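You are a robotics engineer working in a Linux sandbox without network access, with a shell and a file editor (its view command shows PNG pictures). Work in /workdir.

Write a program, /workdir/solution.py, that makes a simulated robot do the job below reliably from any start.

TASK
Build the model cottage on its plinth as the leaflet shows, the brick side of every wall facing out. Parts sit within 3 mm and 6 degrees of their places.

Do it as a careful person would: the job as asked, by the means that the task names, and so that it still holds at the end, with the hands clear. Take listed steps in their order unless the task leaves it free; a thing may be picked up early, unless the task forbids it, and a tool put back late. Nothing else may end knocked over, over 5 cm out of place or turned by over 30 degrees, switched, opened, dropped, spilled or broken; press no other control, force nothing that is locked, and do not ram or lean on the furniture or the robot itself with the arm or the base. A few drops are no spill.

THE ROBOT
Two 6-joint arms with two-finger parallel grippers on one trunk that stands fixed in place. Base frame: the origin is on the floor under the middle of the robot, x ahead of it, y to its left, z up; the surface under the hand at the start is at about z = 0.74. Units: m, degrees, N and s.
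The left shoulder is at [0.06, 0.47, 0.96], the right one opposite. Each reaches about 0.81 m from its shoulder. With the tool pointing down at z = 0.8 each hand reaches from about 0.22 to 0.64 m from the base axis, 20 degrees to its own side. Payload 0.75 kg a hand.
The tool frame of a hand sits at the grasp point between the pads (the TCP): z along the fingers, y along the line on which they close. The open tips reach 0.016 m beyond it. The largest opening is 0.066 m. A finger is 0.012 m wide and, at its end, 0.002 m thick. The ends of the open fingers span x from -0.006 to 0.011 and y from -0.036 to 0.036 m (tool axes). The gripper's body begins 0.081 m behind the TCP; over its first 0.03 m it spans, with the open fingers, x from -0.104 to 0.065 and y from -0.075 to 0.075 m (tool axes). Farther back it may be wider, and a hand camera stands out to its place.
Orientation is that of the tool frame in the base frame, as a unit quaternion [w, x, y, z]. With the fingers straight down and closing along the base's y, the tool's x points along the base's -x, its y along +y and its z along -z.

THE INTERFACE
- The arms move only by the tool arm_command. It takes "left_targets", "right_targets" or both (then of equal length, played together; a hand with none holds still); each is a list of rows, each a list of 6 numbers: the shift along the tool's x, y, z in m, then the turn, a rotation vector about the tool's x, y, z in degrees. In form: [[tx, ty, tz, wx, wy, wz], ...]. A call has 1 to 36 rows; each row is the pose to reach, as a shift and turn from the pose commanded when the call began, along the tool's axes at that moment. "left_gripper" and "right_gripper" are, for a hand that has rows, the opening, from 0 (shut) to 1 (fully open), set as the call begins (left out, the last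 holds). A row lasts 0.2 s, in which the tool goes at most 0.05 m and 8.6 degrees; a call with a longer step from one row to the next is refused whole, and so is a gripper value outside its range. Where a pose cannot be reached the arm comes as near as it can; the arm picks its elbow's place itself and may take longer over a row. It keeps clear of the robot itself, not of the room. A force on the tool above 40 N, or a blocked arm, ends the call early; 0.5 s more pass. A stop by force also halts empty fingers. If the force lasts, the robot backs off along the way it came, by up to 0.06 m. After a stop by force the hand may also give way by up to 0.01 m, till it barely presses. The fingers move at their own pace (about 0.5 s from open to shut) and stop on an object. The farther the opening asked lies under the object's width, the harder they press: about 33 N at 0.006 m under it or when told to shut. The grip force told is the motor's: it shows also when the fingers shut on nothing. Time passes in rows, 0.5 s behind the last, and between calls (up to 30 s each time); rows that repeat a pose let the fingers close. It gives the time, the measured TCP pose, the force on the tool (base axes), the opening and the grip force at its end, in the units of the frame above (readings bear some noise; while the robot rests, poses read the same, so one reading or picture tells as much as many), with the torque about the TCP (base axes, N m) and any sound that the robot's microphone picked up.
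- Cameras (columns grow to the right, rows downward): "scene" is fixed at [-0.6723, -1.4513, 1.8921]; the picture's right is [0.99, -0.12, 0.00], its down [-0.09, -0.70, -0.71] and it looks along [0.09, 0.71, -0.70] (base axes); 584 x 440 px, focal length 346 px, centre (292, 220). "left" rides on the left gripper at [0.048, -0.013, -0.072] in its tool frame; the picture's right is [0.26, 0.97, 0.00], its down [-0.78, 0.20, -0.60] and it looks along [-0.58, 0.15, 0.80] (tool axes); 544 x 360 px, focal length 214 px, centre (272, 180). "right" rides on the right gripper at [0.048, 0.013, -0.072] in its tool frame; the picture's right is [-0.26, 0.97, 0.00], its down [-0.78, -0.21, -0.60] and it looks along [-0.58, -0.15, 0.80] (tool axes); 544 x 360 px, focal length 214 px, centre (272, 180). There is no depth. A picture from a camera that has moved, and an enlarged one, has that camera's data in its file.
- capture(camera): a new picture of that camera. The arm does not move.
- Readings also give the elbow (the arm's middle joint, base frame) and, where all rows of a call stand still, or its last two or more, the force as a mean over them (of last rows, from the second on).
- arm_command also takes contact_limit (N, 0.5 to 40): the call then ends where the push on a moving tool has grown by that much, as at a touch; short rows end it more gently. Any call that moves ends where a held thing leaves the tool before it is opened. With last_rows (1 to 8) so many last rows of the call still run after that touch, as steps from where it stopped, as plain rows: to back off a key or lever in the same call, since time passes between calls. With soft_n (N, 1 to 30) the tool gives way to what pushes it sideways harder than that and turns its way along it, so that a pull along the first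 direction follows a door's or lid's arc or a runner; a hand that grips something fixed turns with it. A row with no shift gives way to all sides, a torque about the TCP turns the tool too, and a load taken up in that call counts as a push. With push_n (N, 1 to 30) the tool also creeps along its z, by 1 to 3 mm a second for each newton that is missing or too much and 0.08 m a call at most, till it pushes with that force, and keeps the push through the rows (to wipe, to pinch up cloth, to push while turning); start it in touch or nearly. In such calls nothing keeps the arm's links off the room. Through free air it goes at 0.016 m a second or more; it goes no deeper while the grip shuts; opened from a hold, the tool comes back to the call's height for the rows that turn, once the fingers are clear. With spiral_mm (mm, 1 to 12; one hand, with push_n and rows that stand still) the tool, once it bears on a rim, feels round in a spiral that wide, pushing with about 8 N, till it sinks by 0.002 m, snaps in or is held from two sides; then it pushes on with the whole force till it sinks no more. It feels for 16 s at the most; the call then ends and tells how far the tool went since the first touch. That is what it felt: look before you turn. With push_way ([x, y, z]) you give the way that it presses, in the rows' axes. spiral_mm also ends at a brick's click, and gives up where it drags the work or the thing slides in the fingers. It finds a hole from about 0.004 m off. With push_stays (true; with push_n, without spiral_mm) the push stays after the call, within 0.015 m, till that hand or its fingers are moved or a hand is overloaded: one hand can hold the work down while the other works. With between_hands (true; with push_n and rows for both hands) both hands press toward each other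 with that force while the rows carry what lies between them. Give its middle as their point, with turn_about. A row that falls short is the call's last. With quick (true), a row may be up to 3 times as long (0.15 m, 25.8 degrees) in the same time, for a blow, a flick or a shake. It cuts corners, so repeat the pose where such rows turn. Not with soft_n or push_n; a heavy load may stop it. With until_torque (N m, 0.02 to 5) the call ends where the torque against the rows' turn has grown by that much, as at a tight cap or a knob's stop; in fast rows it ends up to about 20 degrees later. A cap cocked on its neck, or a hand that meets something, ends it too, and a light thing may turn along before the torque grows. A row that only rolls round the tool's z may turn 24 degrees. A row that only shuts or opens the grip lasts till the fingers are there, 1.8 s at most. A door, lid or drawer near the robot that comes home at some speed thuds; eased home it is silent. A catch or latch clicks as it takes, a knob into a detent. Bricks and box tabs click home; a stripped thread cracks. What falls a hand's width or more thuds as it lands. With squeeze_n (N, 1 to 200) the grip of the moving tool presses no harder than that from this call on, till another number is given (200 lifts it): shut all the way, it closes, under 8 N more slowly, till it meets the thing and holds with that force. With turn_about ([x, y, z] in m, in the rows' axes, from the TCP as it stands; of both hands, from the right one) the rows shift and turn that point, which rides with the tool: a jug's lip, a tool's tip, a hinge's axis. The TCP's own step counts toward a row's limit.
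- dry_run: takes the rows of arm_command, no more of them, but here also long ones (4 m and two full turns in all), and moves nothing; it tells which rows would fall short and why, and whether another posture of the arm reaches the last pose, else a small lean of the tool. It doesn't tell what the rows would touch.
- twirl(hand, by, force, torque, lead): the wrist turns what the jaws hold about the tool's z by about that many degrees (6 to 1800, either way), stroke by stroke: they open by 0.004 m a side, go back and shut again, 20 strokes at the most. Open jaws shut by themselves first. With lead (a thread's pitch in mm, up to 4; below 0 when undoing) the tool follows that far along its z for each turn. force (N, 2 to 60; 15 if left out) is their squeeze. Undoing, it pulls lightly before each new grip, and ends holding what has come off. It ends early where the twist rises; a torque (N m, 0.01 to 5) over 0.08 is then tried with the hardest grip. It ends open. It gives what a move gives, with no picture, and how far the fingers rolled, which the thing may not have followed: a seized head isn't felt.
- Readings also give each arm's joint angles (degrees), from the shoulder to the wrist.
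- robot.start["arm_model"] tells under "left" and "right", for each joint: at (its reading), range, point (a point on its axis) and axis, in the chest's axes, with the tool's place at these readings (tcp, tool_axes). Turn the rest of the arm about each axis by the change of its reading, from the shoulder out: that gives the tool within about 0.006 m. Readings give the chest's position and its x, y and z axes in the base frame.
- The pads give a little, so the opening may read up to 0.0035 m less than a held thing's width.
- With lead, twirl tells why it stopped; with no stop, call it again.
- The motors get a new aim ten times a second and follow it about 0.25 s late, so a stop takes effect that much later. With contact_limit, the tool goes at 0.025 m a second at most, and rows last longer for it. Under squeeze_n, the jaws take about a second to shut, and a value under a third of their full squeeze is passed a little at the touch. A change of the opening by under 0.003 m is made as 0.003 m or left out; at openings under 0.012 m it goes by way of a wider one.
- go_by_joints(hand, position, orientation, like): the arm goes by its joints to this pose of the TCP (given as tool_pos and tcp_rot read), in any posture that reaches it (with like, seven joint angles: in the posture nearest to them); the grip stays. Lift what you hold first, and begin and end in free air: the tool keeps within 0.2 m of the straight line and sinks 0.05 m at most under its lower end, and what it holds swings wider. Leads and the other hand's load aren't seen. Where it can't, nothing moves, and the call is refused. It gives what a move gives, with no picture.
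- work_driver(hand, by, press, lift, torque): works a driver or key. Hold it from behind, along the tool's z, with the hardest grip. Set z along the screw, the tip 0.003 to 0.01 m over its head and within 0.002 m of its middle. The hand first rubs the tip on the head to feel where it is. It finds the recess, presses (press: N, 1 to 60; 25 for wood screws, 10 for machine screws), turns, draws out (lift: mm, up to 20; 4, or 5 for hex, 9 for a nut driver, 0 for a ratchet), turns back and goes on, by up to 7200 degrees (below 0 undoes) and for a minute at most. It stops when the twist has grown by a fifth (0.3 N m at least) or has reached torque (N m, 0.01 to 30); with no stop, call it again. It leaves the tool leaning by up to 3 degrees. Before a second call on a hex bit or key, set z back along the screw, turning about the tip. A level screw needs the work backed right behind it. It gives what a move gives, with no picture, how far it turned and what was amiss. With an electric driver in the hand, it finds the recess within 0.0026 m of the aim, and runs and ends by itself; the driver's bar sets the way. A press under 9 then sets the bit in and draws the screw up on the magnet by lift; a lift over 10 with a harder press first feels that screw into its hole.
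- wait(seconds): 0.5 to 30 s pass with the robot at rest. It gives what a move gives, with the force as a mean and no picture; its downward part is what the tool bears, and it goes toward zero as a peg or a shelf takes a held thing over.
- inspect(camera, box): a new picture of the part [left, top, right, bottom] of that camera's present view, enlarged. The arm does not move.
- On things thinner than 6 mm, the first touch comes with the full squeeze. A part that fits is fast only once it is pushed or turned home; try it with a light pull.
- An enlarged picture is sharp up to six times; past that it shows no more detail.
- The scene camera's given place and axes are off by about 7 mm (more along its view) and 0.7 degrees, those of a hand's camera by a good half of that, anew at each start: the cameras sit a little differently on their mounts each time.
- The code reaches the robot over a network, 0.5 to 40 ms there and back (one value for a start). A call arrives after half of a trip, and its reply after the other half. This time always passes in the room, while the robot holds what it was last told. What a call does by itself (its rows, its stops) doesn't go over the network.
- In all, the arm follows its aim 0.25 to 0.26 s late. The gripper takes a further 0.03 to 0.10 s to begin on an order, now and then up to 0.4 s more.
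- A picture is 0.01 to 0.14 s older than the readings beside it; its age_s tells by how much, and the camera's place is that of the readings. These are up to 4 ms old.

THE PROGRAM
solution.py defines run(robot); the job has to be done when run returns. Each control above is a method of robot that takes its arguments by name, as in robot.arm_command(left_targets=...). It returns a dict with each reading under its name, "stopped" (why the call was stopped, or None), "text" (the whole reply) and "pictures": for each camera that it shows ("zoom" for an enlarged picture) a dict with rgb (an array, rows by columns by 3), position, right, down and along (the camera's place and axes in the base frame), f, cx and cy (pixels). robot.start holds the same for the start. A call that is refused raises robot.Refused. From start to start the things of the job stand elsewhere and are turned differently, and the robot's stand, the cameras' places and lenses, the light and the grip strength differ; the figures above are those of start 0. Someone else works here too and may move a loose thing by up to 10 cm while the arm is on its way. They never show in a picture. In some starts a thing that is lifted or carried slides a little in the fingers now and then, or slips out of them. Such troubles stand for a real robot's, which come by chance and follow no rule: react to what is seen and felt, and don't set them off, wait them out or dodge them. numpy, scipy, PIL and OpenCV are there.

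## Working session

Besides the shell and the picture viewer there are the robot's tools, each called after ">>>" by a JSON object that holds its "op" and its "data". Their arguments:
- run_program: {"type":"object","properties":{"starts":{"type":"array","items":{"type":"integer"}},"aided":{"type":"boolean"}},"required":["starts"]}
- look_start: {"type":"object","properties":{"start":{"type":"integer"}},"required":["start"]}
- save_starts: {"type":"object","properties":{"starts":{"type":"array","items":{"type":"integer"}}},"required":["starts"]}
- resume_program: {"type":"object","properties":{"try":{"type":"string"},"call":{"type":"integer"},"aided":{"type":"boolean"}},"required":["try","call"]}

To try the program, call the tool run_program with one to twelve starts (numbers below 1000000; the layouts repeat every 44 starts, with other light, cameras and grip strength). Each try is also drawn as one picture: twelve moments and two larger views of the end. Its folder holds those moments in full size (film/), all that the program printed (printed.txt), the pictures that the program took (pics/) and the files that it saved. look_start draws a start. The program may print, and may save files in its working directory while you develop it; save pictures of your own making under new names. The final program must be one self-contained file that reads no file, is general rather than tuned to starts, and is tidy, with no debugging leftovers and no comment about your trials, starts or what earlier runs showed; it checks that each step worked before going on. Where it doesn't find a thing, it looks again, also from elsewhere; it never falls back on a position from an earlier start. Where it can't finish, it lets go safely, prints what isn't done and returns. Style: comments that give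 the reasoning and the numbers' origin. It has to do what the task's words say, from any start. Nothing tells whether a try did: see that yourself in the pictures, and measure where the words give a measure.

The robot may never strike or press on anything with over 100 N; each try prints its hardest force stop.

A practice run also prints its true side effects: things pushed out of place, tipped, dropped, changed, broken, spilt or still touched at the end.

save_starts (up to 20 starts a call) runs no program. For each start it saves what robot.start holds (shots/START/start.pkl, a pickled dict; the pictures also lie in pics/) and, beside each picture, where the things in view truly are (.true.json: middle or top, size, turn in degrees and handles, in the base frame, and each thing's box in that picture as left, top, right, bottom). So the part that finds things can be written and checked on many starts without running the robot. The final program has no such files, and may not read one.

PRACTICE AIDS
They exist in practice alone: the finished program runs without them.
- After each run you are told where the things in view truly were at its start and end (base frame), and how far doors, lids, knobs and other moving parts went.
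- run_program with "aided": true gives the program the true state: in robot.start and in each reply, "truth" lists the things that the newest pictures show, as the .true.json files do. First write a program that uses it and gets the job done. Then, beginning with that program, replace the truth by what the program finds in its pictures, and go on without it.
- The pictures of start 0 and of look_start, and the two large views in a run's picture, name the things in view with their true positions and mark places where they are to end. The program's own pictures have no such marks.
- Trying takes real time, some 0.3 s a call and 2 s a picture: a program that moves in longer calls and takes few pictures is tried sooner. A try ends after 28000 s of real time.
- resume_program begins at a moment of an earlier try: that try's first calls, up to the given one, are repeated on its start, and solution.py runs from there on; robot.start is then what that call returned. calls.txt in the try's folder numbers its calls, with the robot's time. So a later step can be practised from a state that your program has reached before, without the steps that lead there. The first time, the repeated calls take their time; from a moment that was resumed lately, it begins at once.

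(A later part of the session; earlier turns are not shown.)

```bash
cd /workdir; cat src/a_geometry.py src/b_shape.py src/c_kit.py
```

```text
import contextlib
import copy
import functools
import itertools

import cv2
import numpy as np
from scipy.linalg import hadamard
from scipy.optimize import least_squares
from scipy.sparse.csgraph import dijkstra
from scipy.spatial import ConvexHull
from scipy.spatial.transform import Rotation

# ----------------------------------------------------------------------------
# Poses: 4 x 4 matrices, in metres. A small change of a pose is six numbers,
# a turn about the pose's own origin and a shift, both along the base axes.
# ----------------------------------------------------------------------------
MM = 1e-3
DEG = np.pi / 180
EX, EY, EZ = np.eye(3)
RANDOM = np.random.default_rng(0)


def unit(v):
    v = np.asarray(v, float)
    return v / np.maximum(np.linalg.norm(v, axis=-1, keepdims=True), 1e-12)


def cross(a, b):
    """np.cross without its overhead."""
    return np.stack([a[..., 1] * b[..., 2] - a[..., 2] * b[..., 1],
                     a[..., 2] * b[..., 0] - a[..., 0] * b[..., 2],
                     a[..., 0] * b[..., 1] - a[..., 1] * b[..., 0]], -1)


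def rot(vector):
    """Rotation matrices of one or many rotation vectors (radians)."""
    vector = np.asarray(vector, float)
    if vector.ndim == 1:
        return cv2.Rodrigues(vector)[0]
    return Rotation.from_rotvec(vector.reshape(-1, 3)).as_matrix().reshape(vector.shape + (3,))


def rotvec(R):
    return Rotation.from_matrix(R).as_rotvec()


def pose(p=(0, 0, 0), R=np.eye(3)):
    p, R = np.asarray(p, float), np.asarray(R, float)
    T = np.zeros(np.broadcast_shapes(p.shape[:-1], R.shape[:-2]) + (4, 4))
    T[..., :3, :3], T[..., :3, 3], T[..., 3, 3] = R, p, 1
    return T


def upright(x, y, z, yaw=0.0):
    return pose((x, y, z), rot(EZ * yaw))


def inv(T):
    R = np.swapaxes(T[..., :3, :3], -1, -2)
    return pose(-(R @ T[..., :3, 3:])[..., 0], R)


def apply(T, points):
    return np.asarray(points) @ T[:3, :3].T + T[:3, 3]


def shifted(T, shift):
    return pose(T[..., :3, 3] + shift, T[..., :3, :3])


def nudged(T, change):
    change = np.asarray(change, float)
    return pose(T[..., :3, 3] + change[..., 3:], rot(change[..., :3]) @ T[..., :3, :3])


def change_to(A, B):
    """The change that takes pose A to pose B."""
    turn = rotvec(B[..., :3, :3] @ np.swapaxes(A[..., :3, :3], -1, -2))
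    return np.concatenate([turn, B[..., :3, 3] - A[..., :3, 3]], -1)


def apart(A, B):
    """Distance and angle between two poses."""
    d = change_to(A, B)
    return np.linalg.norm(d[..., 3:], axis=-1), np.linalg.norm(d[..., :3], axis=-1)


def yaw_of(T):
    return np.arctan2(T[1, 0], T[0, 0])


def spread(turn, shift):
    """Six standard deviations from degrees and millimetres (one value or three each)."""
    return np.r_[np.broadcast_to(turn, 3) * DEG, np.broadcast_to(shift, 3) * MM]


def distinct(ways):
    """Directions without those that repeat an earlier one or its opposite."""
    ways = unit(ways)
    return ways[~np.triu(np.abs(ways @ ways.T) > 0.9995, 1).any(0)]


class Solid:
    """A convex body, for hiding and for collisions."""

    def __init__(self, corners):
        hull = ConvexHull(corners)
        self.corners = np.asarray(corners, float)[hull.vertices]
        keep = np.unique(hull.equations.round(5), axis=0, return_index=True)[1]
        self.planes = hull.equations[keep]      # inside where n.x + d <= 0
        self.middle = (self.corners.min(0) + self.corners.max(0)) / 2
        self.radius = np.linalg.norm(self.corners - self.middle, axis=1).max()
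        self.normals = distinct(self.planes[:, :3])
        on = np.abs(self.corners @ self.planes[:, :3].T + self.planes[:, 3]) < 1e-6
        a, b = np.nonzero(np.triu(on @ on.T.astype(int) >= 2, 1))
        self.ways = distinct(self.corners[a] - self.corners[b])

    def gap(self, other, T):
        """The widest gap to another body, whose poses in this one's axes are T (separating axes)."""
        turn = np.swapaxes(T[:, :3, :3], 1, 2)
        crossed = cross((other.ways @ turn)[:, :, None], self.ways).reshape(len(T), -1, 3)
        axes = np.concatenate([self.normals + 0 * T[:, :1, :3], other.normals @ turn,
                               unit(crossed + 1e-9 * self.normals[0])], 1).transpose(0, 2, 1)
        mine, theirs = self.corners @ axes, (other.corners @ turn + T[:, None, :3, 3]) @ axes
        return np.maximum(theirs.min(1) - mine.max(1), mine.min(1) - theirs.max(1)).max(1)

    def near(self, points):
        return ((points @ self.planes[:, :3].T + self.planes[:, 3]).max(-1) < 0.01).any()

    def entry(self, eyes, points, grow):
        """Where sight lines enter the body, grown by so much: as a share of the way from the eye
        to the point, or 1 where they do not."""
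        ray = points - eyes
        eyes = eyes + 0 * ray
        along = np.clip((ray * (self.middle - eyes)).sum(1) / (ray * ray).sum(1), 0, 1)
        miss = eyes + along[:, None] * ray - self.middle
        near = np.flatnonzero((miss * miss).sum(1) < (self.radius + 2 * abs(grow)) ** 2)
        share = np.ones(len(points))
        if len(near):
            start = eyes[near] @ self.planes[:, :3].T + self.planes[:, 3] - grow
            rate = ray[near] @ self.planes[:, :3].T
            t = -start / np.where(np.abs(rate) < 1e-12, 1e-12, rate)
            enter = np.where(rate < 0, t, 0).max(1)
            leave = np.where(rate >= 0, t, 1).min(1)
            # A camera's own housing hides nothing.
            share[near] = np.where((enter < leave) & (start.max(1) > 0.004), enter, 1)
        return share


def clearance(moving, fixed, cap):
    """The least gap, up to `cap`, between moving bodies [(solid, n poses)] and fixed ones [(solid, pose)]."""
    gaps = np.full(len(moving[0][1]), cap)
    bounds = np.array([(c.min(0), c.max(0)) for c in (apply(T, solid.corners) for solid, T in fixed)])
    for solid, T in moving if len(gaps) else ():
        corners = solid.corners @ np.swapaxes(T[:, :3, :3], 1, 2) + T[:, None, :3, 3]
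        low, high = corners.min(1), corners.max(1)
        for k in np.flatnonzero(np.maximum(low.min(0) - bounds[:, 1], bounds[:, 0] - high.max(0)).max(1) < cap):
            least = np.maximum(low - bounds[k, 1], bounds[k, 0] - high).max(1)
            near = np.flatnonzero((least < gaps) & (gaps > 0))
            if len(near):
                gap = fixed[k][0].gap(solid, inv(fixed[k][1]) @ T[near])
                gaps[near] = np.minimum(gaps[near], np.maximum(least[near], gap))
    return gaps


def box_corners(x, y, z):
    return np.array(list(itertools.product(x, y, z)), float)


def grid(x, y, z, pitch):
    """Points that fill a rectangle, at one or more heights."""
    steps = [np.arange(low, high + 1e-9, pitch) for low, high in (x, y)]
    return np.stack(np.meshgrid(*steps, z), -1).reshape(-1, 3)
from a_geometry import *  # DEV

# ----------------------------------------------------------------------------
# Shapes: what a thing looks like (edges, coloured patches) and the room it takes.
# ----------------------------------------------------------------------------
# How the logarithm of (red, green, blue) changes across an edge, toward its marked side.
BRIGHTER = unit([1, 1, 1])
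BRICKIER = unit([1, 0.3, 0])
WARMER = unit([1, 0, -1])
ANY = np.zeros(3)
MATERIALS = ["table", "wood", "cobble", "floor", "brick", "mortar", "tenon", "plaster",
             "slate", "clay", "green", "black"]


class Shape:
    """Built in millimetres, kept in metres."""

    def __init__(self, pitch=4.0):
        self.pitch = pitch      # spacing of the points along edges
        self.solids, self.rounds, self._edges, self._fine, self._patches = [], [], [], [], []

    def edge(self, a, b, face, other=None, side=None, tone=ANY, fine=False):
        """A straight edge on one face, or between two. `tone` is the change of colour toward
        `side`. Fine edges repeat every few millimetres and so help only a fit that is nearly right."""
        a, b = np.array(a, float), np.array(b, float)
        n = max(1, round(np.linalg.norm(b - a) / self.pitch))
        face = unit(face)
        other = face if other is None else unit(other)
        side = -unit(face + other) if side is None else unit(side)
        for t in (np.arange(n) + 0.5) / n:
            self._edges.append([(a + t * (b - a)) * MM, unit(b - a), side, tone, face, other])
            self._fine.append(fine)

    def outline(self, corners, face, tone, skip=(), fine=False):
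        """The border of a flat convex figure whose inside differs from its ground by `tone`."""
        corners = np.array(corners, float)
        for i, (a, b) in enumerate(zip(corners, np.roll(corners, -1, 0))):
            if i not in skip:
                side = np.cross(face, b - a)
                self.edge(a, b, face, side=side * np.sign(side @ (corners.mean(0) - a)), tone=tone, fine=fine)

    def patch(self, corners, face, material, where=None):
        """A rectangle of one material; `where` picks the points that belong to it."""
        corner, u, _, v = np.array(corners, float)
        u, v = u - corner, v - corner
        nu, nv = (max(1, round(np.linalg.norm(w) / (1.8 * self.pitch))) for w in (u, v))
        area = np.linalg.norm(np.cross(u, v)) / (nu * nv) * MM * MM
        for i, j in itertools.product(range(nu), range(nv)):
            p = corner + u * (i + 0.5) / nu + v * (j + 0.5) / nv
            if where is None or where(p):
                self._patches.append(np.r_[p * MM, unit(face), area, MATERIALS.index(material)])

    def solid(self, corners):
        self.solids.append(Solid(np.array(corners, float) * MM))

    def creases(self, corners, rise, skip=(), ends=(0, 1), material=None):
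        """The edges of a figure swept along `rise`, but for the sides in `skip`; the figure's
        corners run anticlockwise as seen from the end of `rise`."""
        low, rise = np.array(corners, float), np.array(rise, float)
        walls = unit(np.cross(np.roll(low, -1, 0) - low, rise))
        for i, (a, b) in enumerate(zip(low, np.roll(low, -1, 0))):
            if np.cross(walls[i - 1], walls[i]) @ rise > 0 and not {i, (i - 1) % len(low)} & set(skip):
                self.edge(a, a + rise, walls[i], walls[i - 1])
            if i not in skip:
                for end in ends:
                    self.edge(a + end * rise, b + end * rise, walls[i], rise * (2 * end - 1))
                if material:
                    self.patch([a, b, b + rise, a + rise], walls[i], material)

    def box(self, x, y, z, material=None, ends=(0, 1)):
        self.solid(box_corners(x, y, z))
        self.creases(level(x, y, z[0]), (0, 0, z[1] - z[0]), ends=ends, material=material)
        for end in ends if material else ():
            self.patch(level(x, y, z[end]), EZ * (2 * end - 1), material)

    def turned(self, z, radius, material, rims=(0, 1)):
        """A cylinder or cone about the z axis: heights and radii at its two ends."""
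        self.solid(np.r_[circle(0, 0, z[0], radius[0], 8), circle(0, 0, z[1], radius[1], 8)])
        share = np.linspace(0, 1, 2 * max(1, round((z[1] - z[0]) / self.pitch)) + 1)[1::2]
        self.rounds.append(((z[0] + share * (z[1] - z[0])) * MM, (radius[0] + share * (radius[1] - radius[0])) * MM,
                            (radius[1] - radius[0]) / (z[1] - z[0])))
        for end in rims:
            ring = circle(0, 0, z[end], radius[end], 16)
            for a, b in zip(ring, np.roll(ring, -1, 0)):
                self.edge(a, b, (a + b) * [1, 1, 0], EZ * (2 * end - 1))
        low, high = (circle(0, 0, height, sum(radius) / 2, 8) for height in z)
        for i in range(8):
            self.patch([low[i - 1], low[i], high[i], high[i - 1]], (low[i - 1] + low[i]) * [1, 1, 0], material)

    def finish(self):
        self.edges, self.fine = np.array(self._edges).reshape(-1, 6, 3), np.array(self._fine, bool)
        self.patches = np.array(self._patches).reshape(-1, 8)
        self.corners = np.concatenate([s.corners for s in self.solids])
        self.bounds = Solid(box_corners(*zip(self.corners.min(0), self.corners.max(0))))
        self.middle = self.bounds.middle
        return self


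def level(x, y, z):
    """The corners of a level rectangle."""
    return np.array([(x[0], y[0], z), (x[1], y[0], z), (x[1], y[1], z), (x[0], y[1], z)], float)


def panel(x, y, z):
    """The corners of an upright rectangle along x."""
    return level(x, z, y)[:, [0, 2, 1]]


def circle(x, y, z, radius, n=12):
    """A polygon whose sides touch the circle at their middles."""
    a = (np.arange(n) + 0.5) * 2 * np.pi / n
    r = radius / np.cos(np.pi / n)
    return np.c_[x + r * np.cos(a), y + r * np.sin(a), np.full(n, z)]
from b_shape import *  # DEV

# ----------------------------------------------------------------------------
# The kit, in millimetres, as measured in close pictures. A part's z = 0 is the level
# of the plinth's top when it is built in; its front (bricks, door knob) faces -y.
# ----------------------------------------------------------------------------
TABLE = 0.74
PLINTH_TOP = TABLE + 0.026
PIER_SOCKETS = [(-65, -26), (65, -26), (65, 64), (-65, 64)]
STACK_SOCKET, DOOR_SLOT, LAMP_HOLE = (30, 19), (-22, -18.4), (88.5, -68)
FLOOR, PATH = ((-65, 65), (-26, 64)), ((-37, -1), (-86, -26))
HOLES = [((x - u, x + u), (y - v, y + v)) for (x, y), u, v in
         [(p, 10.5, 10.5) for p in PIER_SOCKETS + [STACK_SOCKET]] + [(DOOR_SLOT, 17.7, 4.2), (LAMP_HOLE, 6, 6)]]
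COURSE, BRICK, JOINT, RELIEF = 9, 21, 0.7, 0.7     # half a joint; how far bricks stand proud
QUARTERS = [rot(EZ * k * np.pi / 2).round() for k in range(4)]


def within(x, y, areas, by=0.0):
    return np.any([(u[0] - by < x) & (x < u[1] + by) & (v[0] - by < y) & (y < v[1] + by) for u, v in areas], 0)


def plinth_shape():
    """Origin: the middle of the top; x to the right and y away, seen from the door."""
    s = Shape(6)
    s.box((-105, 105), (-86, 86), (-26, 0))
    for x, y in HOLES[:-1]:
        s.outline(level(x, y, 0), EZ, -BRIGHTER)
    s.outline(circle(*LAMP_HOLE, 0, 6), EZ, -BRIGHTER)
    for a, b, side in (((-53, -26), (53, -26), EY), ((-53, 64), (53, 64), -EY),
                       ((-65, -14), (-65, 52), EX), ((65, -14), (65, 52), -EX)):
        s.edge(a + (0,), b + (0,), EZ, side=side, tone=WARMER)
    s.patch(level(*FLOOR, 0), EZ, "floor", lambda p: not within(p[0], p[1], HOLES, 2))
    s.patch(level((-105, 105), (-86, 86), 0), EZ, "cobble", lambda p: not within(p[0], p[1], HOLES + [FLOOR, PATH], 5))
    for row in range(14):
        y = -86 + (row + 0.5) * 172 / 14
        for x in np.arange(-96 - 9 * (row % 2), 106, 18):
            for side, half in ((EX, 8.4), (-EX, 8.4), (EY, 5.55), (-EY, 5.55)):
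                p = np.array([x, y, 0]) - side * half
                if abs(p[0]) < 103 and abs(p[1]) < 84 and not within(p[0], p[1], HOLES + [FLOOR], 2.5):
                    way = np.cross(EZ, side)
                    s.edge(p - way, p + way, EZ, side=side, tone=BRIGHTER, fine=True)
    return s.finish()


def add_courses(s, x, y, rows, turn):
    """The level joints on a column's side."""
    s.patch(panel(x, y, (0, rows * COURSE)) @ turn.T, turn @ -EY, "brick")
    for row in range(rows):
        face = panel((x[0] + 1, x[1] - 1), y - RELIEF, (row * COURSE + JOINT, (row + 1) * COURSE - JOINT))
        s.outline(face @ turn.T, turn @ -EY, BRICKIER, fine=True, skip=(1, 3) + (0,) * (row == 0) + (2,) * (row == rows - 1))


def add_tenon(s, depth):
    s.solid(box_corners((-9, 9), (-9, 9), (-depth, 0)))
    s.creases(level((-9, 9), (-9, 9), 1.5 - depth), (0, 0, depth - 1.5), ends=(0,), material="tenon")
    s.patch(level((-9, 9), (-9, 9), -depth), -EZ, "tenon")


def pier_shape():
    """The grooves face +x and +y, as on the front left corner."""
    s = Shape(3.5)
    half, groove, back, mouth, top = 11.3, 3.55, 6, 5.65, 72
    for x, y in (((-half, back), (-half, back)), ((groove, half), (groove, half)),
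                 ((-half, half), (-half, -groove)), ((-half, -groove), (-half, half))):
        s.solid(box_corners(x, y, (0, top)))
    add_tenon(s, 15)
    out = half + RELIEF / 2
    for turn, swap in ((QUARTERS[0], [0, 1, 2]), (QUARTERS[3], [1, 0, 2])):
        add_courses(s, (-half, half), -half, 8, turn)
        add_courses(s, (-half, -groove) if swap[0] == 0 else (groove, half), -half, 8, QUARTERS[1 + swap[0]])

        def edge(a, b, *faces):
            s.edge(*(np.array(v, float)[swap] for v in (a, b) + faces))

        edge((-half, -out, top), (half, -out, top), -EY, EZ)
        edge((-half, -out, 0), (half, -out, 0), -EY, -EZ)
        edge((out, -out, 0), (out, -out, top), EX, -EY)
        edge((out, -half, 0), (out, -groove, 0), EX, -EZ)
        edge((half, groove, 0), (half, half, 0), EX, -EZ)
        edge((out, -half, top), (out, -mouth, top), EX, EZ)
        edge((half, mouth, top), (half, half, top), EX, EZ)
        edge((out, -groove - 0.3, 0), (out, -groove - 0.3, top - 4), EX, EY)
        edge((half, groove, 0), (half, groove, top - 4), EX, -EY)
        rim = np.array([(half, -mouth, top), (back - 0.7, -mouth, top), (back - 0.7, mouth, top), (half, mouth, top)])
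        s.outline(rim[:, swap], EZ, ANY, skip=(3,))
        s.patch(np.array([(half, -3, 0), (half, half, 0), (half, half, top), (half, -3, top)])[:, swap], EX[swap], "mortar")
    s.edge((-out, -out, 0), (-out, -out, top), -EX, -EY)
    s.edge((half, half, 0), (half, half, top), EX, EY)
    s.patch(level((-half, back), (-half, back), top), EZ, "mortar")
    return s.finish()


def add_bricks(s, half, rows, gaps):
    """Running bond from the left on the front of a wall; `gaps` are left bare."""
    def bare(x, z):
        return abs(x) > (half(z) if callable(half) else half) or bool(gaps) and within(x, z, gaps)

    left = -(half(rows[0] * COURSE) if callable(half) else half)
    s.patch(panel((left, -left), -3, (rows[0] * COURSE, rows[1] * COURSE)), -EY, "brick", lambda p: not bare(p[0], p[2]))
    for row in range(*rows):
        z = (row + 0.5) * COURSE
        for x in np.arange(left + BRICK / 2 * (1 - row % 2), -left + BRICK / 2, BRICK):
            for dx, dz, side in [(dx, sign * 3.8, -sign * EZ) for dx in (-5, 5) for sign in (-1, 1)] + [(-9.8, 0, EX), (9.8, 0, -EX)]:
                p, way = np.array([x + dx, -3.5, z + dz]), np.cross(EY, side)
                if not any(bare(p[0] + k * side[0], p[2] + k * side[2]) for k in (-2, 2)) and p[2] > 1:
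                    s.edge(p - way, p + way, -EY, side=side, tone=BRICKIER, fine=True)


def add_window(s, x):
    s.outline(panel((x - 12.4, x + 12.4), -3.9, (26.7, 54)), -EY, BRIGHTER)
    for u, z in itertools.product((x - 5.6, x + 5.6), (34.1, 46.7)):
        s.outline(panel((u - 4.4, u + 4.4), -3.8, (z - 4.95, z + 4.95)), -EY, -BRIGHTER, fine=True)
    return (x - 12.5, x + 12.5), (26.5, 54.5)


def add_slab(s, outline, field, plastered):
    """A wall's outline (x, z), the ends of its brickwork, and the plaster on its back."""
    s.creases([(x, 3, z) for x, z in outline], (0, -6, 0), material="mortar")
    for sign in (-1, 1):
        s.edge((sign * (field - JOINT), -3.3, 0), (sign * (field - JOINT), -3.3, 72), -EY, side=-sign * EX, tone=BRICKIER)
    back = panel((-field, field), 3.2, (plastered, 72))
    s.outline(back, EY, BRIGHTER, skip=(0,) * (plastered == 0) + (2,) * (len(outline) != 9))
    s.patch(back, EY, "plaster")


def wall_shape(doorway):
    s = Shape(5)
    x = 58.5
    if doorway:
        for u, z in (((-x, -36.2), (0, 72)), ((-7.8, x), (0, 72)), ((-37, -7), (54, 72))):
            s.solid(box_corners(u, (-3, 3), z))
        add_slab(s, [(-x, 0), (-36.2, 0), (-36.2, 54), (-7.8, 54), (-7.8, 0), (x, 0), (x, 72), (-x, 72)], 52.5, 54)
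        s.patch(panel((-x, x), 3, (0, 54)), EY, "mortar", lambda p: not -36 < p[0] < -8)
        gaps = [((-36, -8), (-1, 54)), add_window(s, 23.5)]
    else:
        s.solid(box_corners((-x, x), (-3, 3), (0, 72)))
        add_slab(s, [(-x, 0), (x, 0), (x, 72), (-x, 72)], 52.5, 0)
        gaps = [(u, (row * COURSE, (row + 1) * COURSE)) for row, u in
                enumerate([(0, 21), (-10.5, 10.5), (-21, 21), (-31.5, 31.5), (-21, 42)], 3)]
        s.patch(panel((-x, x), -3, (0, 72)), -EY, "mortar", lambda p: within(p[0], p[2], gaps))
        for u, z in gaps:
            s.outline(panel(u, -3.3, z), -EY, -BRICKIER, skip=(0, 2))
    add_bricks(s, 52.5, (0, 8), gaps + [((-x, x), (72, 80))])
    return s.finish()


def gable_shape():
    s = Shape(5)
    x, eaves, apex = 38.5, 54.5, 121
    head = [(eaves, 72), (eaves, 74), (0, apex), (-eaves, 74), (-eaves, 72)]
    s.solid(box_corners((-x, x), (-3, 3), (0, 72)))
    s.solid([(u, y, z) for u, z in head for y in (-3, 3)])
    add_slab(s, [(-x, 0), (x, 0), (x, 72)] + head + [(-x, 72)], 32.5, 0)

    def half(z):
        return min(eaves, (apex - z) * eaves / 47)

    s.patch(panel((-eaves, eaves), 3, (72, apex)), EY, "mortar", lambda p: abs(p[0]) < half(p[2]))
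    add_bricks(s, 32.5, (0, 8), [add_window(s, 0)])
    add_bricks(s, half, (8, 13), [])
    return s.finish()


def door_shape():
    s = Shape(3)
    s.box((-16, 16), (-2.5, 2.5), (-10, 58), "green")
    for x, z in itertools.product(((-9.8, -2), (2, 9.8)), ((5, 22), (28, 49.5))):
        s.outline(panel(x, -2.8, z), -EY, BRIGHTER, fine=True)
    s.outline(circle(10.5, 25, -3.5, 1.4, 6)[:, [0, 2, 1]], -EY, WARMER, fine=True)
    return s.finish()


def stack_shape():
    s = Shape(4)
    s.box((-10.5, 10.5), (-10.5, 10.5), (0, 153))
    s.patch(level((-10.3, 10.3), (-10.3, 10.3), 153), EZ, "mortar")
    for turn in QUARTERS:
        add_courses(s, (-10.3, 10.3), -10.3, 17, turn)
    add_tenon(s, 16)
    s.turned((153, 161.5), (3.8, 3.8), "tenon", rims=(0,))
    s.turned((161.5, 163), (3.8, 2.4), "tenon", rims=(1,))
    return s.finish()


def lamp_shape():
    s = Shape(3)
    for z, radius, material, rims in (
            ((-15, 0), (4.4, 4.4), "black", (0,)), ((0, 12), (7.8, 7.8), "black", (0,)),
            ((12, 18.5), (7.8, 4), "black", ()), ((18.5, 58.5), (4, 4), "black", ()),
            ((58.5, 74), (6.5, 6.5), "plaster", (0,)), ((74, 75.5), (8.5, 8.5), "black", (0,)),
            ((75.5, 82), (8.5, 1.5), "black", (0,))):
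        s.turned(z, radius, material, rims)
    return s.finish()


def pot_shape():
    s = Shape(2)
    s.turned((0, 4.5), (9, 9), "clay", (0,))
    s.turned((4.5, 20), (8, 8), "clay", ())
    s.turned((20, 24), (9, 9), "clay", (0, 1))
    s.outline(circle(0, 0, 24, 4.4, 16), EZ, -BRIGHTER)
    s.outline(circle(0, 0, 0, 5.4, 16), -EZ, -BRIGHTER)
    s.patch(level((-9, 9), (-9, 9), 24), EZ, "clay", lambda p: 5 < np.hypot(p[0], p[1]) < 9)
    return s.finish()


ROOF_APEX = 56.5      # of the underside, above the lower edge of the eaves


def roof_shape():
    """Origin: in the middle between the lower edges of the eaves."""
    s = Shape(6)
    half, hole, eaves, lip, thick, crest, fin = 86, (17.5, 42.5), 65, (68, 4), 6.5, 72, 5
    slope = ROOF_APEX / eaves
    up, hole_edge = unit([0, slope, 1]), ROOF_APEX + thick - 12.5 * slope
    for sign in (-1, 1):
        def section(y, x):
            return np.array([(x, y, ROOF_APEX - y * slope), (x, eaves, 0), (x, *lip),
                             (x, y, ROOF_APEX + thick - y * slope)]) * [1, sign, 1]

        for y, x in ((0, (-half, hole[0])), (0, (hole[1], half)), (12.5, hole)):
            s.solid(np.r_[section(y, x[0]), section(y, x[1])])
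        s.creases(section(0, -sign * half), (2 * half * sign, 0, 0), skip=(3,))
        s.patch(np.r_[section(8, -half)[2:], section(8, half)[:1:-1]], up * [1, sign, 1], "slate",
                lambda p: not (hole[0] < p[0] < hole[1] and abs(p[1]) < 13))
        s.patch(np.r_[section(0, -half)[:2], section(0, half)[1::-1]], -up * [1, sign, 1], "black")
        foot = ROOF_APEX + thick - fin * slope
        rim = np.array([(hole[0], fin, foot), (hole[0], 12.5, hole_edge), (hole[1], 12.5, hole_edge), (hole[1], fin, foot)])
        s.outline(rim * [1, sign, 1], up * [1, sign, 1], ANY, skip=(3,))
        for x in ((-half, hole[0]), (hole[1], half)):
            s.edge((x[0], sign * fin, foot), (x[1], sign * fin, foot), sign * EY, side=EZ, tone=WARMER)
            if sign > 0:
                ridge = [(fin, foot), (fin, crest - 2.4), (fin - 2.2, crest), (2.2 - fin, crest), (-fin, crest - 2.4), (-fin, foot)]
                s.solid([(u, y, z) for u in x for y, z in ridge])
                s.creases([(x[0], y, z) for y, z in ridge], (x[1] - x[0], 0, 0), skip=(5,), material="clay")
    return s.finish()


def board_shape(rails):
    """Origin: on the table under the middle. Rails: x, y, height, and the holes in them."""
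    s = Shape(9)
    s.box((-125, 125), (-145, 145), (0, 8), "wood", ends=(1,))
    for x, y, height, holes in rails:
        s.box(x, y, (8, height), "wood", ends=(1,))
        for u, v, a, b in holes:
            s.outline(level((u - a, u + a), (v - b, v + b), height), EZ, -BRIGHTER)
    return s.finish()


def leaflet_shape():
    """A card that leans back by 35 degrees, and the room of its stand. Origin: on the table under the middle."""
    s = Shape(10)
    card = np.array([(-210, -94, 0), (210, -94, 0), (210, 92, 266), (-210, 92, 266)])
    s.outline(card, (0, -266, 186), ANY)
    s.solid(np.r_[card, box_corners((-210, 210), (130,), (0, 266))])
    for material in MATERIALS:      # its pictures show them all
        s.patch(card / 100, EZ, material)
    return s.finish()


PIER_RACK = [(85, y) for y in (-108, -36, 36, 108)]
WALL_RACK = {"doorway wall": -115, "weathered wall": -50, "first gable": 25, "second gable": 100}
SHAPES = {
    "plinth": plinth_shape(), "pier": pier_shape(), "doorway wall": wall_shape(True),
    "weathered wall": wall_shape(False), "gable": gable_shape(), "door": door_shape(), "stack": stack_shape(),
    "lamp post": lamp_shape(), "pot": pot_shape(), "roof": roof_shape(), "leaflet": leaflet_shape(),
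    "wall board": board_shape([((68, 102), (-130, 130), 26, [(x, y, 11, 11) for x, y in PIER_RACK])] + [
        ((-117, 21), (y - 12, y + 12), 30, [(-48, y, 41 if "gable" in name else 61, 5.5)]) for name, y in WALL_RACK.items()]),
    "roof board": board_shape([((-119, 119), (-102, -68), 26, [(-85, -85, 17.7, 4.2)])])}


def site(x, y, yaw=0, z=0):
    return upright(x * MM, y * MM, z * MM, yaw * DEG)


# Where the parts are kept on the two boards. The piers may be anywhere round the wall board.
RACKS = {"wall board": {name: site(-48, y, 0, 10) for name, y in WALL_RACK.items()},
         "roof board": {"door": site(-85, -85, 0, 26), "stack": site(85, -85, 0, 26), "lamp post": site(-20, -85, 0, 26),
                        "pot": site(100, -12, 0, 8), "roof": site(-20, 60, 0, 8)}}
# The leaflet's steps: the parts of a step, and their places on the plinth. Like parts may swap.
# Door and stack are one step there; the door comes first, as the stack would be in the hand's way.
# For the same reason the back piers come before the front ones.
STEPS = [
    (["door"], [site(*DOOR_SLOT)]),
    (["stack"], [site(*STACK_SOCKET)]),
    ([f"pier {k + 1}" for k in range(4)], [site(*PIER_SOCKETS[k], 90 * k) for k in (2, 3, 1, 0)]),
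    (["first gable", "second gable"], [site(-65, 19, -90), site(65, 19, 90)]),
    (["doorway wall"], [site(0, -26)]),
    (["weathered wall"], [site(0, 64, 180)]),
    (["roof"], [site(0, 19, 0, 121 - ROOF_APEX)]),
    (["lamp post"], [site(*LAMP_HOLE)]),
    (["pot"], [site(*STACK_SOCKET, 0, 153)])]
NAMES = [name for names, _ in STEPS for name in names]
```

```bash
cd /workdir; cat src/c_robot.py src/d_fit.py src/e_kinematics.py
```

```text
from c_kit import *  # DEV


def block_shape(*bodies):
    s = Shape()
    for corners in bodies:
        s.solid(corners)
    return s.finish()


@functools.lru_cache(maxsize=None)
def hand_shape(side, opening):
    """A hand in the tool's axes, its fingers so many whole millimetres apart; measured in
    pictures from the other hand."""
    finger = (np.r_[box_corners((-3, 7), (0, 2), (16,)), box_corners((-18, 19), (4, 21.5), (-30,)),
                    box_corners((-27, 27), (5, 28), (-52,))],
              box_corners((12, 32), (5, 26), (-55, -39)), np.r_[box_corners((-25, 25), (4, 28), (-60, -52)),
                                                               box_corners((-17, 17), (4, 28), (-76,))])
    lens = np.array([55, -14 if side == "left" else 14, -81])
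    return block_shape(
        *((corners + [0, opening / 2, 0]) * [1, sign, 1] for corners in finger for sign in (1, -1)),
        np.r_[box_corners((-18, 18), (-76, 76), (-98, -74)), box_corners((-24, 24), (-25, 25), (-98, -80))],  # rail
        box_corners((-70, 16), (-23, 23), (-136, -85)),                                      # motor
        box_corners((-23, 23), (-23, 23), (-13, 13)) @ rot(EY * 25 * DEG).T + [-86, 0, -117],  # idle camera
        box_corners((-9, 9), (-9, 9), (-9, 9)) @ rot(EY * -36 * DEG).T + lens,               # camera
        box_corners((25, 50), (lens[1] - 4, lens[1] + 4), (-90, -78)),                       # its stalk
        np.r_[circle(0, 0, -132, 38, 8), circle(0, 0, -230, 38, 8)])                         # wrist


FOREARM_SHAPE = block_shape(np.r_[circle(0, 0, -30, 36, 8), circle(0, 0, 300, 36, 8)])
# The table, and the robot's own platform and mast (base axes).
SURROUNDINGS = block_shape(box_corners((100, 1500), (-1200, 1200), (600, 1000 * TABLE)),
                           box_corners((-300, 140), (-560, 560), (600, 980)),
                           box_corners((-300, 100), (-130, 130), (980, 1900)))
# Until the kit has been looked at, or while a part is missing, the hands stay over the tallest part
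# (the stack on the plinth), and farther out over the leaflet.
UNKNOWN = block_shape(box_corners((200, 900), (-700, 700), (700, 930)), box_corners((700, 900), (-400, 400), (700, 1020)))
# Other things lie beyond the boards at either side. Origin: on the table midway between the boards.
OUTSKIRTS = block_shape(box_corners((-150, 480), (-800, -440), (0, 50)), box_corners((-150, 480), (520, 800), (0, 50)))
from b_shape import *  # DEV

# ----------------------------------------------------------------------------
# Fitting poses to the edges in pictures
# ----------------------------------------------------------------------------
HAND_SLACK = spread(0.4, 2)     # what calibration leaves of a hand's error


class View:
    """A picture, the frame (a key of the fit's poses) that its camera rides on, the pose of that
    frame as the arm told it, and the shape of the hand in it."""

    def __init__(self, picture, frame, tool, mount, hand):
        self.frame, self.tool, self.mount, self.hand = frame, tool, mount, hand
        self.slack = HAND_SLACK
        self.rgb = np.asarray(picture["rgb"])
        self.f = picture["f"]
        self.centre = np.array([picture["cx"], picture["cy"]]) - 0.5    # pixel middles count
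        self.size = np.array(self.rgb.shape[1::-1])
        # Logarithms make contrasts independent of the light; the floor keeps grain in the dark down.
        floor = 4 + 0.08 * float(self.rgb.mean())
        self.log = np.log(cv2.GaussianBlur(self.rgb.astype(np.float32), (0, 0), 0.7) + floor)

    def kept(self):
        """Gives the picture a frame of its own, so that the arm may move on."""
        self.frame = id(self)
        return self

    def camera(self, poses):
        return poses[self.frame] @ self.mount

    def project(self, camera, points):
        local = (points - camera[:3, 3]) @ camera[:3, :3]
        depth = np.maximum(local[..., 2], 1e-3)
        return local[..., :2] * (self.f / depth)[..., None] + self.centre, depth

    def inside(self, pixels, border=3):
        return ((pixels > border) & (pixels < self.size - 1 - border)).all(-1)

    def rays(self, step):
        """Sight lines of depth 1 through the middles of blocks of pixels (camera's axes)."""
        blocks = np.dstack(np.meshgrid(*(np.arange(n // step) for n in self.size)))
        return np.dstack([((blocks + 0.5) * step - 0.5 - self.centre) / self.f, np.ones(blocks.shape[:2])])

    def open(self):
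        """Which pixels the hand leaves free."""
        rays = self.rays(4)
        free = unhidden(self.mount[:3, 3], apply(self.mount, rays.reshape(-1, 3)), [("hand", self.hand, np.eye(4))], 1.5 * MM)
        return cv2.resize(free.reshape(rays.shape[:2]).astype(np.float32), tuple(self.size)) > 0.9

    def gradient(self, camera, points, normals):
        """How a point's picture moves along its normal when the point moves (px per m)."""
        local = (points - camera[:3, 3]) @ camera[:3, :3]
        slope = -(normals * local[:, :2]).sum(1) / local[:, 2]
        return (np.c_[normals, slope] * (self.f / local[:, 2])[:, None]) @ camera[:3, :3].T


def unhidden(eyes, points, bodies, grow, owner=None):
    """Which points none of the bodies [(name, shape, pose)] hides. They count as grown by so
    much, as their places are unsure; not so the one that the points lie on."""
    free = np.ones(len(points), bool)
    for name, shape, T in bodies if len(points) else ():
        back = inv(T)
        local_eyes, local = apply(back, eyes), apply(back, points)
        if shape.bounds.entry(local_eyes, local, max(grow, 0)).min() < 1 or shape.bounds.near(local_eyes):
            for solid in shape.solids:
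                free &= solid.entry(local_eyes, local, -0.4 * MM if name == owner else grow) == 1
    return free


def edge_points(shape, eye, sharpness):
    """The edge points that face an eye (shape's axes): place, way, marked side, tone. Fine edges
    count where a millimetre on their face covers enough of the picture (`sharpness`: focal length)."""
    E = shape.edges
    distance = np.linalg.norm(eye - E[:, 0], axis=1)
    sight = (eye - E[:, 0]) / distance[:, None]
    facing = np.maximum((sight * E[:, 4]).sum(1), (sight * E[:, 5]).sum(1))
    flat = (E[:, 4] == E[:, 5]).all(1)
    across = np.abs((cross(sight, E[:, 1]) * E[:, 2]).sum(1))
    keep = facing > np.where(flat, 0.15, 0.0)      # a pattern seen at under 9 degrees is a blur
    keep &= ~shape.fine | (sharpness * across * MM / distance > 0.5)
    found = [E[keep, :4]]
    for z, radius, slope in shape.rounds:      # the outline of bodies turned about z
        c = (radius + slope * (eye[2] - z)) / max(np.hypot(eye[0], eye[1]), 1e-6)
        for sign in (-1, 1):
            angle = np.arctan2(eye[1], eye[0]) + sign * np.arccos(np.clip(c, -1, 1))
            out = np.c_[np.cos(angle), np.sin(angle), 0 * angle]
            found.append(np.stack([out * radius[:, None] + z[:, None] * EZ, unit(out * slope + EZ), -out,
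                                   0 * out], 1)[np.abs(c) < 0.95])
    return np.concatenate(found)


class Trace:
    """The edge points of one thing in one view, and the contrast across each of them."""

    def __init__(self, view, name, bodies, poses, most, fine):
        self.view, self.name = view, name
        camera, T = view.camera(poses), poses[name]
        E = edge_points(bodies[name], apply(inv(T), camera[:3, 3]), view.f * fine)
        E = E[view.inside(view.project(camera, apply(T, E[:, 0]))[0])]
        if len(E) > 2 * most:
            E = E[RANDOM.permutation(len(E))[:2 * most]]
        about = [(n, shape, poses[n]) for n, shape in {**bodies, view.frame: view.hand}.items() if shape]
        E = E[unhidden(camera[:3, 3], apply(T, E[:, 0]), about, 1.2 * MM, name)]
        if len(E) > most:
            E = E[RANDOM.permutation(len(E))[:most]]
        self.E = E

    def lay(self, poses):
        """Pixels of the points, and the unit normals there toward the marked side."""
        view, T = self.view, poses[self.name]
        camera = view.camera(poses)
        pixels, ahead, aside = (view.project(camera, apply(T, self.E[:, 0] + d))[0]
                                for d in (0, self.E[:, 1] * 1e-4, self.E[:, 2] * 1e-4))
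        normals = unit(ahead - pixels)[:, ::-1] * [1, -1]
        return pixels, normals * np.where((normals * (aside - pixels)).sum(1) < 0, -1, 1)[:, None]

    def measure(self, poses, reach):
        """Reads the contrast along every normal, `reach` pixels each way, and finds its peaks."""
        self.pixels, self.normals = self.lay(poses)
        steps = np.arange(-reach - 2, reach + 3)
        line = self.pixels[:, None] + steps[:, None] * self.normals[:, None]
        along = (self.normals[:, ::-1] * [1, -1])[:, None]
        profile = sum(cv2.remap(self.view.log, (line + k * along).astype(np.float32), None, cv2.INTER_LINEAR,
                                borderMode=cv2.BORDER_REPLICATE) for k in (-1.5, 0, 1.5)) / 3
        change = profile[:, 2:] - profile[:, :-2]
        tone = self.E[:, 3]
        known = tone.any(1)[:, None]
        contrast = np.where(known, np.einsum("nsc,nc->ns", change, tone), 0.7 * np.linalg.norm(change, axis=2))
        before, here, after = contrast[:, :-2], contrast[:, 1:-1], contrast[:, 2:]
        peak = (here >= before) & (here > after) & (here > 0.025)
        self.offsets = steps[2:-2] + np.where(peak, 0.5 * (before - after), 0) / np.where(
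            peak, before + after - 2 * here, -1)
        # Strength saturates, so that a faint edge in the shade counts nearly like one in the sun;
        # a ripple beside a much stronger edge counts less.
        strongest = cv2.dilate(np.abs(here).astype(np.float32), np.ones((1, 7), np.uint8))
        self.strength = np.where(peak, here / (np.abs(here) + 0.06 + 0.25 * strongest) / 0.8, 0)

    def best_edges(self, moved, width):
        """For points that have moved so far along their normals (one row of them each): the way
        to the best edge within about `width` pixels, and its weight."""
        gaps = self.offsets[:, None] - moved[:, :, None]
        votes = self.strength[:, None] / (1 + (gaps / width) ** 2) ** 2
        best = votes.argmax(2)[:, :, None]
        return [np.take_along_axis(w, best, 2)[:, :, 0] for w in (gaps, votes)]

    def pull(self, poses, width):
        """The points, their pixels per metre, the ways to their edges and the weights of these."""
        view = self.view
        camera = view.camera(poses)
        points = apply(poses[self.name], self.E[:, 0])
        moved = ((view.project(camera, points)[0] - self.pixels) * self.normals).sum(1)
        gap, weight = self.best_edges(moved[:, None], width)
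        return points, view.gradient(camera, points, self.normals), gap[:, 0], weight[:, 0]


def skew(v):
    return np.array([[0, -v[2], v[1]], [v[2], 0, -v[0]], [-v[1], v[0], 0]])


def variance(gradient, width):
    """Neighbouring points err alike, so each counts as good to a pixel and 0.25 mm only."""
    return max(1.0, width / 2) ** 2 + (gradient ** 2).sum(1) * (0.25 * MM) ** 2


class Fit:
    """Gauss-Newton fit of the poses of hands and things to pictures and to what is known beforehand.

    priors: name -> (parent or None, pose in the parent, six deviations along the pose's own axes).
    A frame without a prior stays where it is. bodies: name -> shape."""

    def __init__(self, views, poses, priors, bodies, traced, most=350):
        self.views, self.poses, self.priors, self.bodies = views, dict(poses), priors, bodies
        self.traced, self.most = traced, most
        self.slot = {name: slice(6 * i, 6 * i + 6) for i, name in enumerate(priors)}
        self.traces, self.cov = [], None

    def trace(self, fine):
        traces = (Trace(v, n, self.bodies, self.poses, self.most, fine) for v in self.views for n in self.traced)
        self.traces = [t for t in traces if len(t.E) >= 4]

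    def prior_terms(self):
        n = 6 * len(self.slot)
        H, g, cost = np.zeros((n, n)), np.zeros(n), 0.0
        for name, (parent, mean, sigma) in self.priors.items():
            T = self.poses[name]
            expected = mean if parent is None else self.poses[parent] @ mean
            J = np.zeros((6, n))
            J[:, self.slot[name]] = np.eye(6)
            if parent in self.slot:
                J[:, self.slot[parent]] = -np.eye(6)
                J[3:, self.slot[parent]][:, :3] = skew(T[:3, 3] - self.poses[parent][:3, 3])
            W = np.kron(np.eye(2), expected[:3, :3].T) / sigma[:, None]
            J, r = W @ J, W @ change_to(T, expected)
            H, g, cost = H + J.T @ J, g + J.T @ r, cost + r @ r
        return H, g, cost

    def jacobian(self, trace, points, gradient):
        J = np.zeros((len(points), 6 * len(self.slot)))
        for frame, sign in ((trace.name, 1), (trace.view.frame, -1)):
            if frame in self.slot:
                J[:, self.slot[frame]] += sign * np.c_[cross(points - self.poses[frame][:3, 3], gradient), gradient]
        return J

    def move(self, change):
        for name, slot in self.slot.items():
            self.poses[name] = nudged(self.poses[name], change[slot])
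        return self

    def settle(self, widths=(2.5, 1.5), fine=True):
        self.trace(fine)
        for width in widths:
            for trace in self.traces:
                trace.measure(self.poses, int(2 * width + 3))
            for _ in range(3):
                H, g, _ = self.prior_terms()
                for trace in self.traces:
                    points, gradient, gap, weight = trace.pull(self.poses, width)
                    J, weight = self.jacobian(trace, points, gradient), weight / variance(gradient, width)
                    H, g = H + J.T @ (J * weight[:, None]), g + J.T @ (weight * gap)
                self.cov = np.linalg.inv(H)
                self.move(self.cov @ g)
        return self

    def hunt(self, starts=150, finalists=4):
        """Settles from many starts at once, since parallel edges make false hollows. The starts run
        on the contrasts read once along the present normals; the best few are then fitted in full."""
        self.trace(fine=False)
        if not self.traces:
            return self.settle()
        H, g, _ = self.prior_terms()
        changes = RANDOM.normal(size=(starts, len(g))) @ np.linalg.cholesky(np.linalg.inv(H)).T
        changes *= np.linspace(0, 1.6, starts)[:, None]
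        terms = []
        for trace in self.traces:
            points = apply(self.poses[trace.name], trace.E[:, 0])
            gradient = trace.view.gradient(trace.view.camera(self.poses), points, trace.lay(self.poses)[1])
            J = self.jacobian(trace, points, gradient)
            reach = int(min(45, np.percentile(np.abs(J @ changes.T), 97) + 5))
            trace.measure(self.poses, reach)
            terms.append((trace, J, gradient, np.arange(-reach - 5, reach + 6)))
        for width, rounds in ((4, 3), (2, 3)):
            tables = [trace.best_edges(steps + np.zeros((len(J), 1)), width) for trace, J, _, steps in terms]
            for _ in range(rounds):
                Hs, gs = H + np.zeros((starts, 1, 1)), g - changes @ H
                score = changes @ g - 0.5 * ((changes @ H) * changes).sum(1)
                for (trace, J, gradient, steps), (gaps, votes) in zip(terms, tables):
                    moved = changes @ J.T
                    at = np.arange(len(J)), np.clip(np.rint(moved).astype(int) - steps[0], 0, len(steps) - 1)
                    weight = votes[at] / variance(gradient, width)
                    Hs = Hs + (weight @ (J[:, :, None] * J[:, None]).reshape(len(J), -1)).reshape(Hs.shape)
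                    gs, score = gs + (weight * (gaps[at] + steps[at[1]] - moved)) @ J, score + votes[at].sum(1)
                changes = changes + np.linalg.solve(Hs, gs[:, :, None])[:, :, 0]
        shifts, chosen = changes @ np.concatenate([J for _, J, _, _ in terms]).T, []
        for i in np.argsort(-score):
            if len(chosen) < finalists and all(np.abs(shifts[i] - shifts[k]).mean() > 2 for k in chosen):
                chosen.append(i)
        fits = [Fit(self.views, self.poses, self.priors, self.bodies, self.traced, self.most).move(changes[i])
                .settle((3,), fine=False).settle() for i in chosen]
        return max(fits, key=Fit.merit)

    def merit(self):
        """The mean support of all things, less what the fit costs against the priors."""
        votes = [self.support(name) for name in self.traced]
        return (sum(s * n for s, n in votes) - 0.5 * self.prior_terms()[2]) / (sum(n for _, n in votes) + 10)

    def support(self, name, frame=None):
        """The share of a thing's edge points that lie on an edge, and how many are in sight."""
        traces = [t for t in self.traces if t.name == name and frame in (None, t.view.frame)]
        if not traces:
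            return 0.0, 0
        weights = np.concatenate([t.pull(self.poses, 1.8)[3] for t in traces])
        return float(weights.mean()), len(weights)

    def doubt(self, name, other, point):
        """The largest standard deviation of one thing's place against another's, at a point."""
        J = np.zeros((3, len(self.cov)))
        for frame, sign in ((name, 1), (other, -1)):
            J[:, self.slot[frame]] = sign * np.c_[-skew(point - self.poses[frame][:3, 3]), np.eye(3)]
        return np.sqrt(np.linalg.eigvalsh(J @ self.cov @ J.T).max())
from a_geometry import *  # DEV

# ----------------------------------------------------------------------------
# The arms. Lengths are those of robot.start["arm_model"]. The left arm counts its
# three roll joints the other way round; here both count like the right one.
# ----------------------------------------------------------------------------
SIDES = ("left", "right")
SHOULDER = {"left": np.array([0.06, 0.47, 0.96]), "right": np.array([0.06, -0.47, 0.96])}
JOINT_SIGN = {"left": np.array([-1, 1, 1, -1, 1, -1]), "right": np.ones(6)}
ELBOW_OFFSET, UPPER_ARM, FOREARM, HAND = 0.05955, 0.3, 0.3, 0.19975


def about(axis, angle):
    """Rotations about y (axis 1) or z (axis 2) for an array of angles."""
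    i, j = (2, 0) if axis == 1 else (0, 1)
    R = np.zeros(np.shape(angle) + (3, 3))
    R[..., axis, axis] = 1
    R[..., i, i] = R[..., j, j] = np.cos(angle)
    R[..., j, i] = np.sin(angle)
    R[..., i, j] = -R[..., j, i]
    return R


def chain(side, q):
    """For joint angles (..., 6): the tool's pose, the joints' axes and points on them."""
    R0 = about(2, q[..., 0])
    R1 = R0 @ about(1, q[..., 1])
    R2 = R0 @ about(1, q[..., 1] + q[..., 2])
    R3 = R2 @ about(2, q[..., 3])
    R4 = R3 @ about(1, q[..., 4])
    elbow = SHOULDER[side] + R1 @ [ELBOW_OFFSET, 0, UPPER_ARM]
    wrist = elbow + FOREARM * R2[..., 2]
    tool = pose(wrist + HAND * R4[..., 2], R4 @ about(2, q[..., 5]))
    shoulder = SHOULDER[side] + 0 * elbow
    axes = np.stack([R0[..., 2], R0[..., 1], R0[..., 1], R2[..., 2], R3[..., 1], R4[..., 2]], -2)
    return tool, axes, np.stack([shoulder, shoulder, elbow, wrist, wrist, wrist], -2)


def forward(side, q):
    return chain(side, np.asarray(q))[0]


def joint_jacobian(side, q):
    tool, axes, points = chain(side, q)
    return np.c_[axes, cross(axes, tool[:3, 3] - points)].T


def inverse(side, T):
    """Joint angles (elbow up, wrist bent forward) for tool poses; NaN where out of reach."""
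    wrist = T[..., :3, 3] - HAND * T[..., :3, 2] - SHOULDER[side]
    out, up = np.hypot(wrist[..., 0], wrist[..., 1]), wrist[..., 2]
    span, link = np.hypot(out, up), np.hypot(ELBOW_OFFSET, UPPER_ARM)
    kink = np.arctan2(ELBOW_OFFSET, UPPER_ARM)
    with np.errstate(invalid="ignore"):
        bend = np.arccos((span ** 2 - link ** 2 - FOREARM ** 2) / (2 * link * FOREARM))
    lift = np.arctan2(out, up) - np.arctan2(FOREARM * np.sin(bend), link + FOREARM * np.cos(bend))
    q0, q1, q2 = np.arctan2(wrist[..., 1], wrist[..., 0]), lift - kink, bend + kink
    M = np.swapaxes(about(2, q0) @ about(1, q1 + q2), -1, -2) @ T[..., :3, :3]
    return np.stack([q0, q1, q2, np.arctan2(M[..., 1, 2], M[..., 0, 2]),
                     np.arccos(np.clip(M[..., 2, 2], -1, 1)), np.arctan2(M[..., 2, 1], -M[..., 2, 0])], -1)


def read_joints(side, reply):
    """The motors' angles. They are told to 0.1 degree only; the places of the elbow and the
    tool, told to 0.1 mm, sharpen them."""
    q = np.delete(reply[side + "_joint angles"], 2) * DEG * JOINT_SIGN[side]
    tool, axes, points = chain(side, q)
    elbow = cross(axes, points[2] - points).T * (np.arange(6) < 2)
    A = np.r_[np.eye(6) / (0.03 * DEG), np.r_[joint_jacobian(side, q)[3:], elbow] / (0.1 * MM)]
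    miss = np.r_[reply[side + "_tool_pos"] - tool[:3, 3], reply[side + "_elbow"] - points[2]]
    return q + np.linalg.lstsq(A, np.r_[np.zeros(6), miss / (0.1 * MM)], rcond=None)[0]
```

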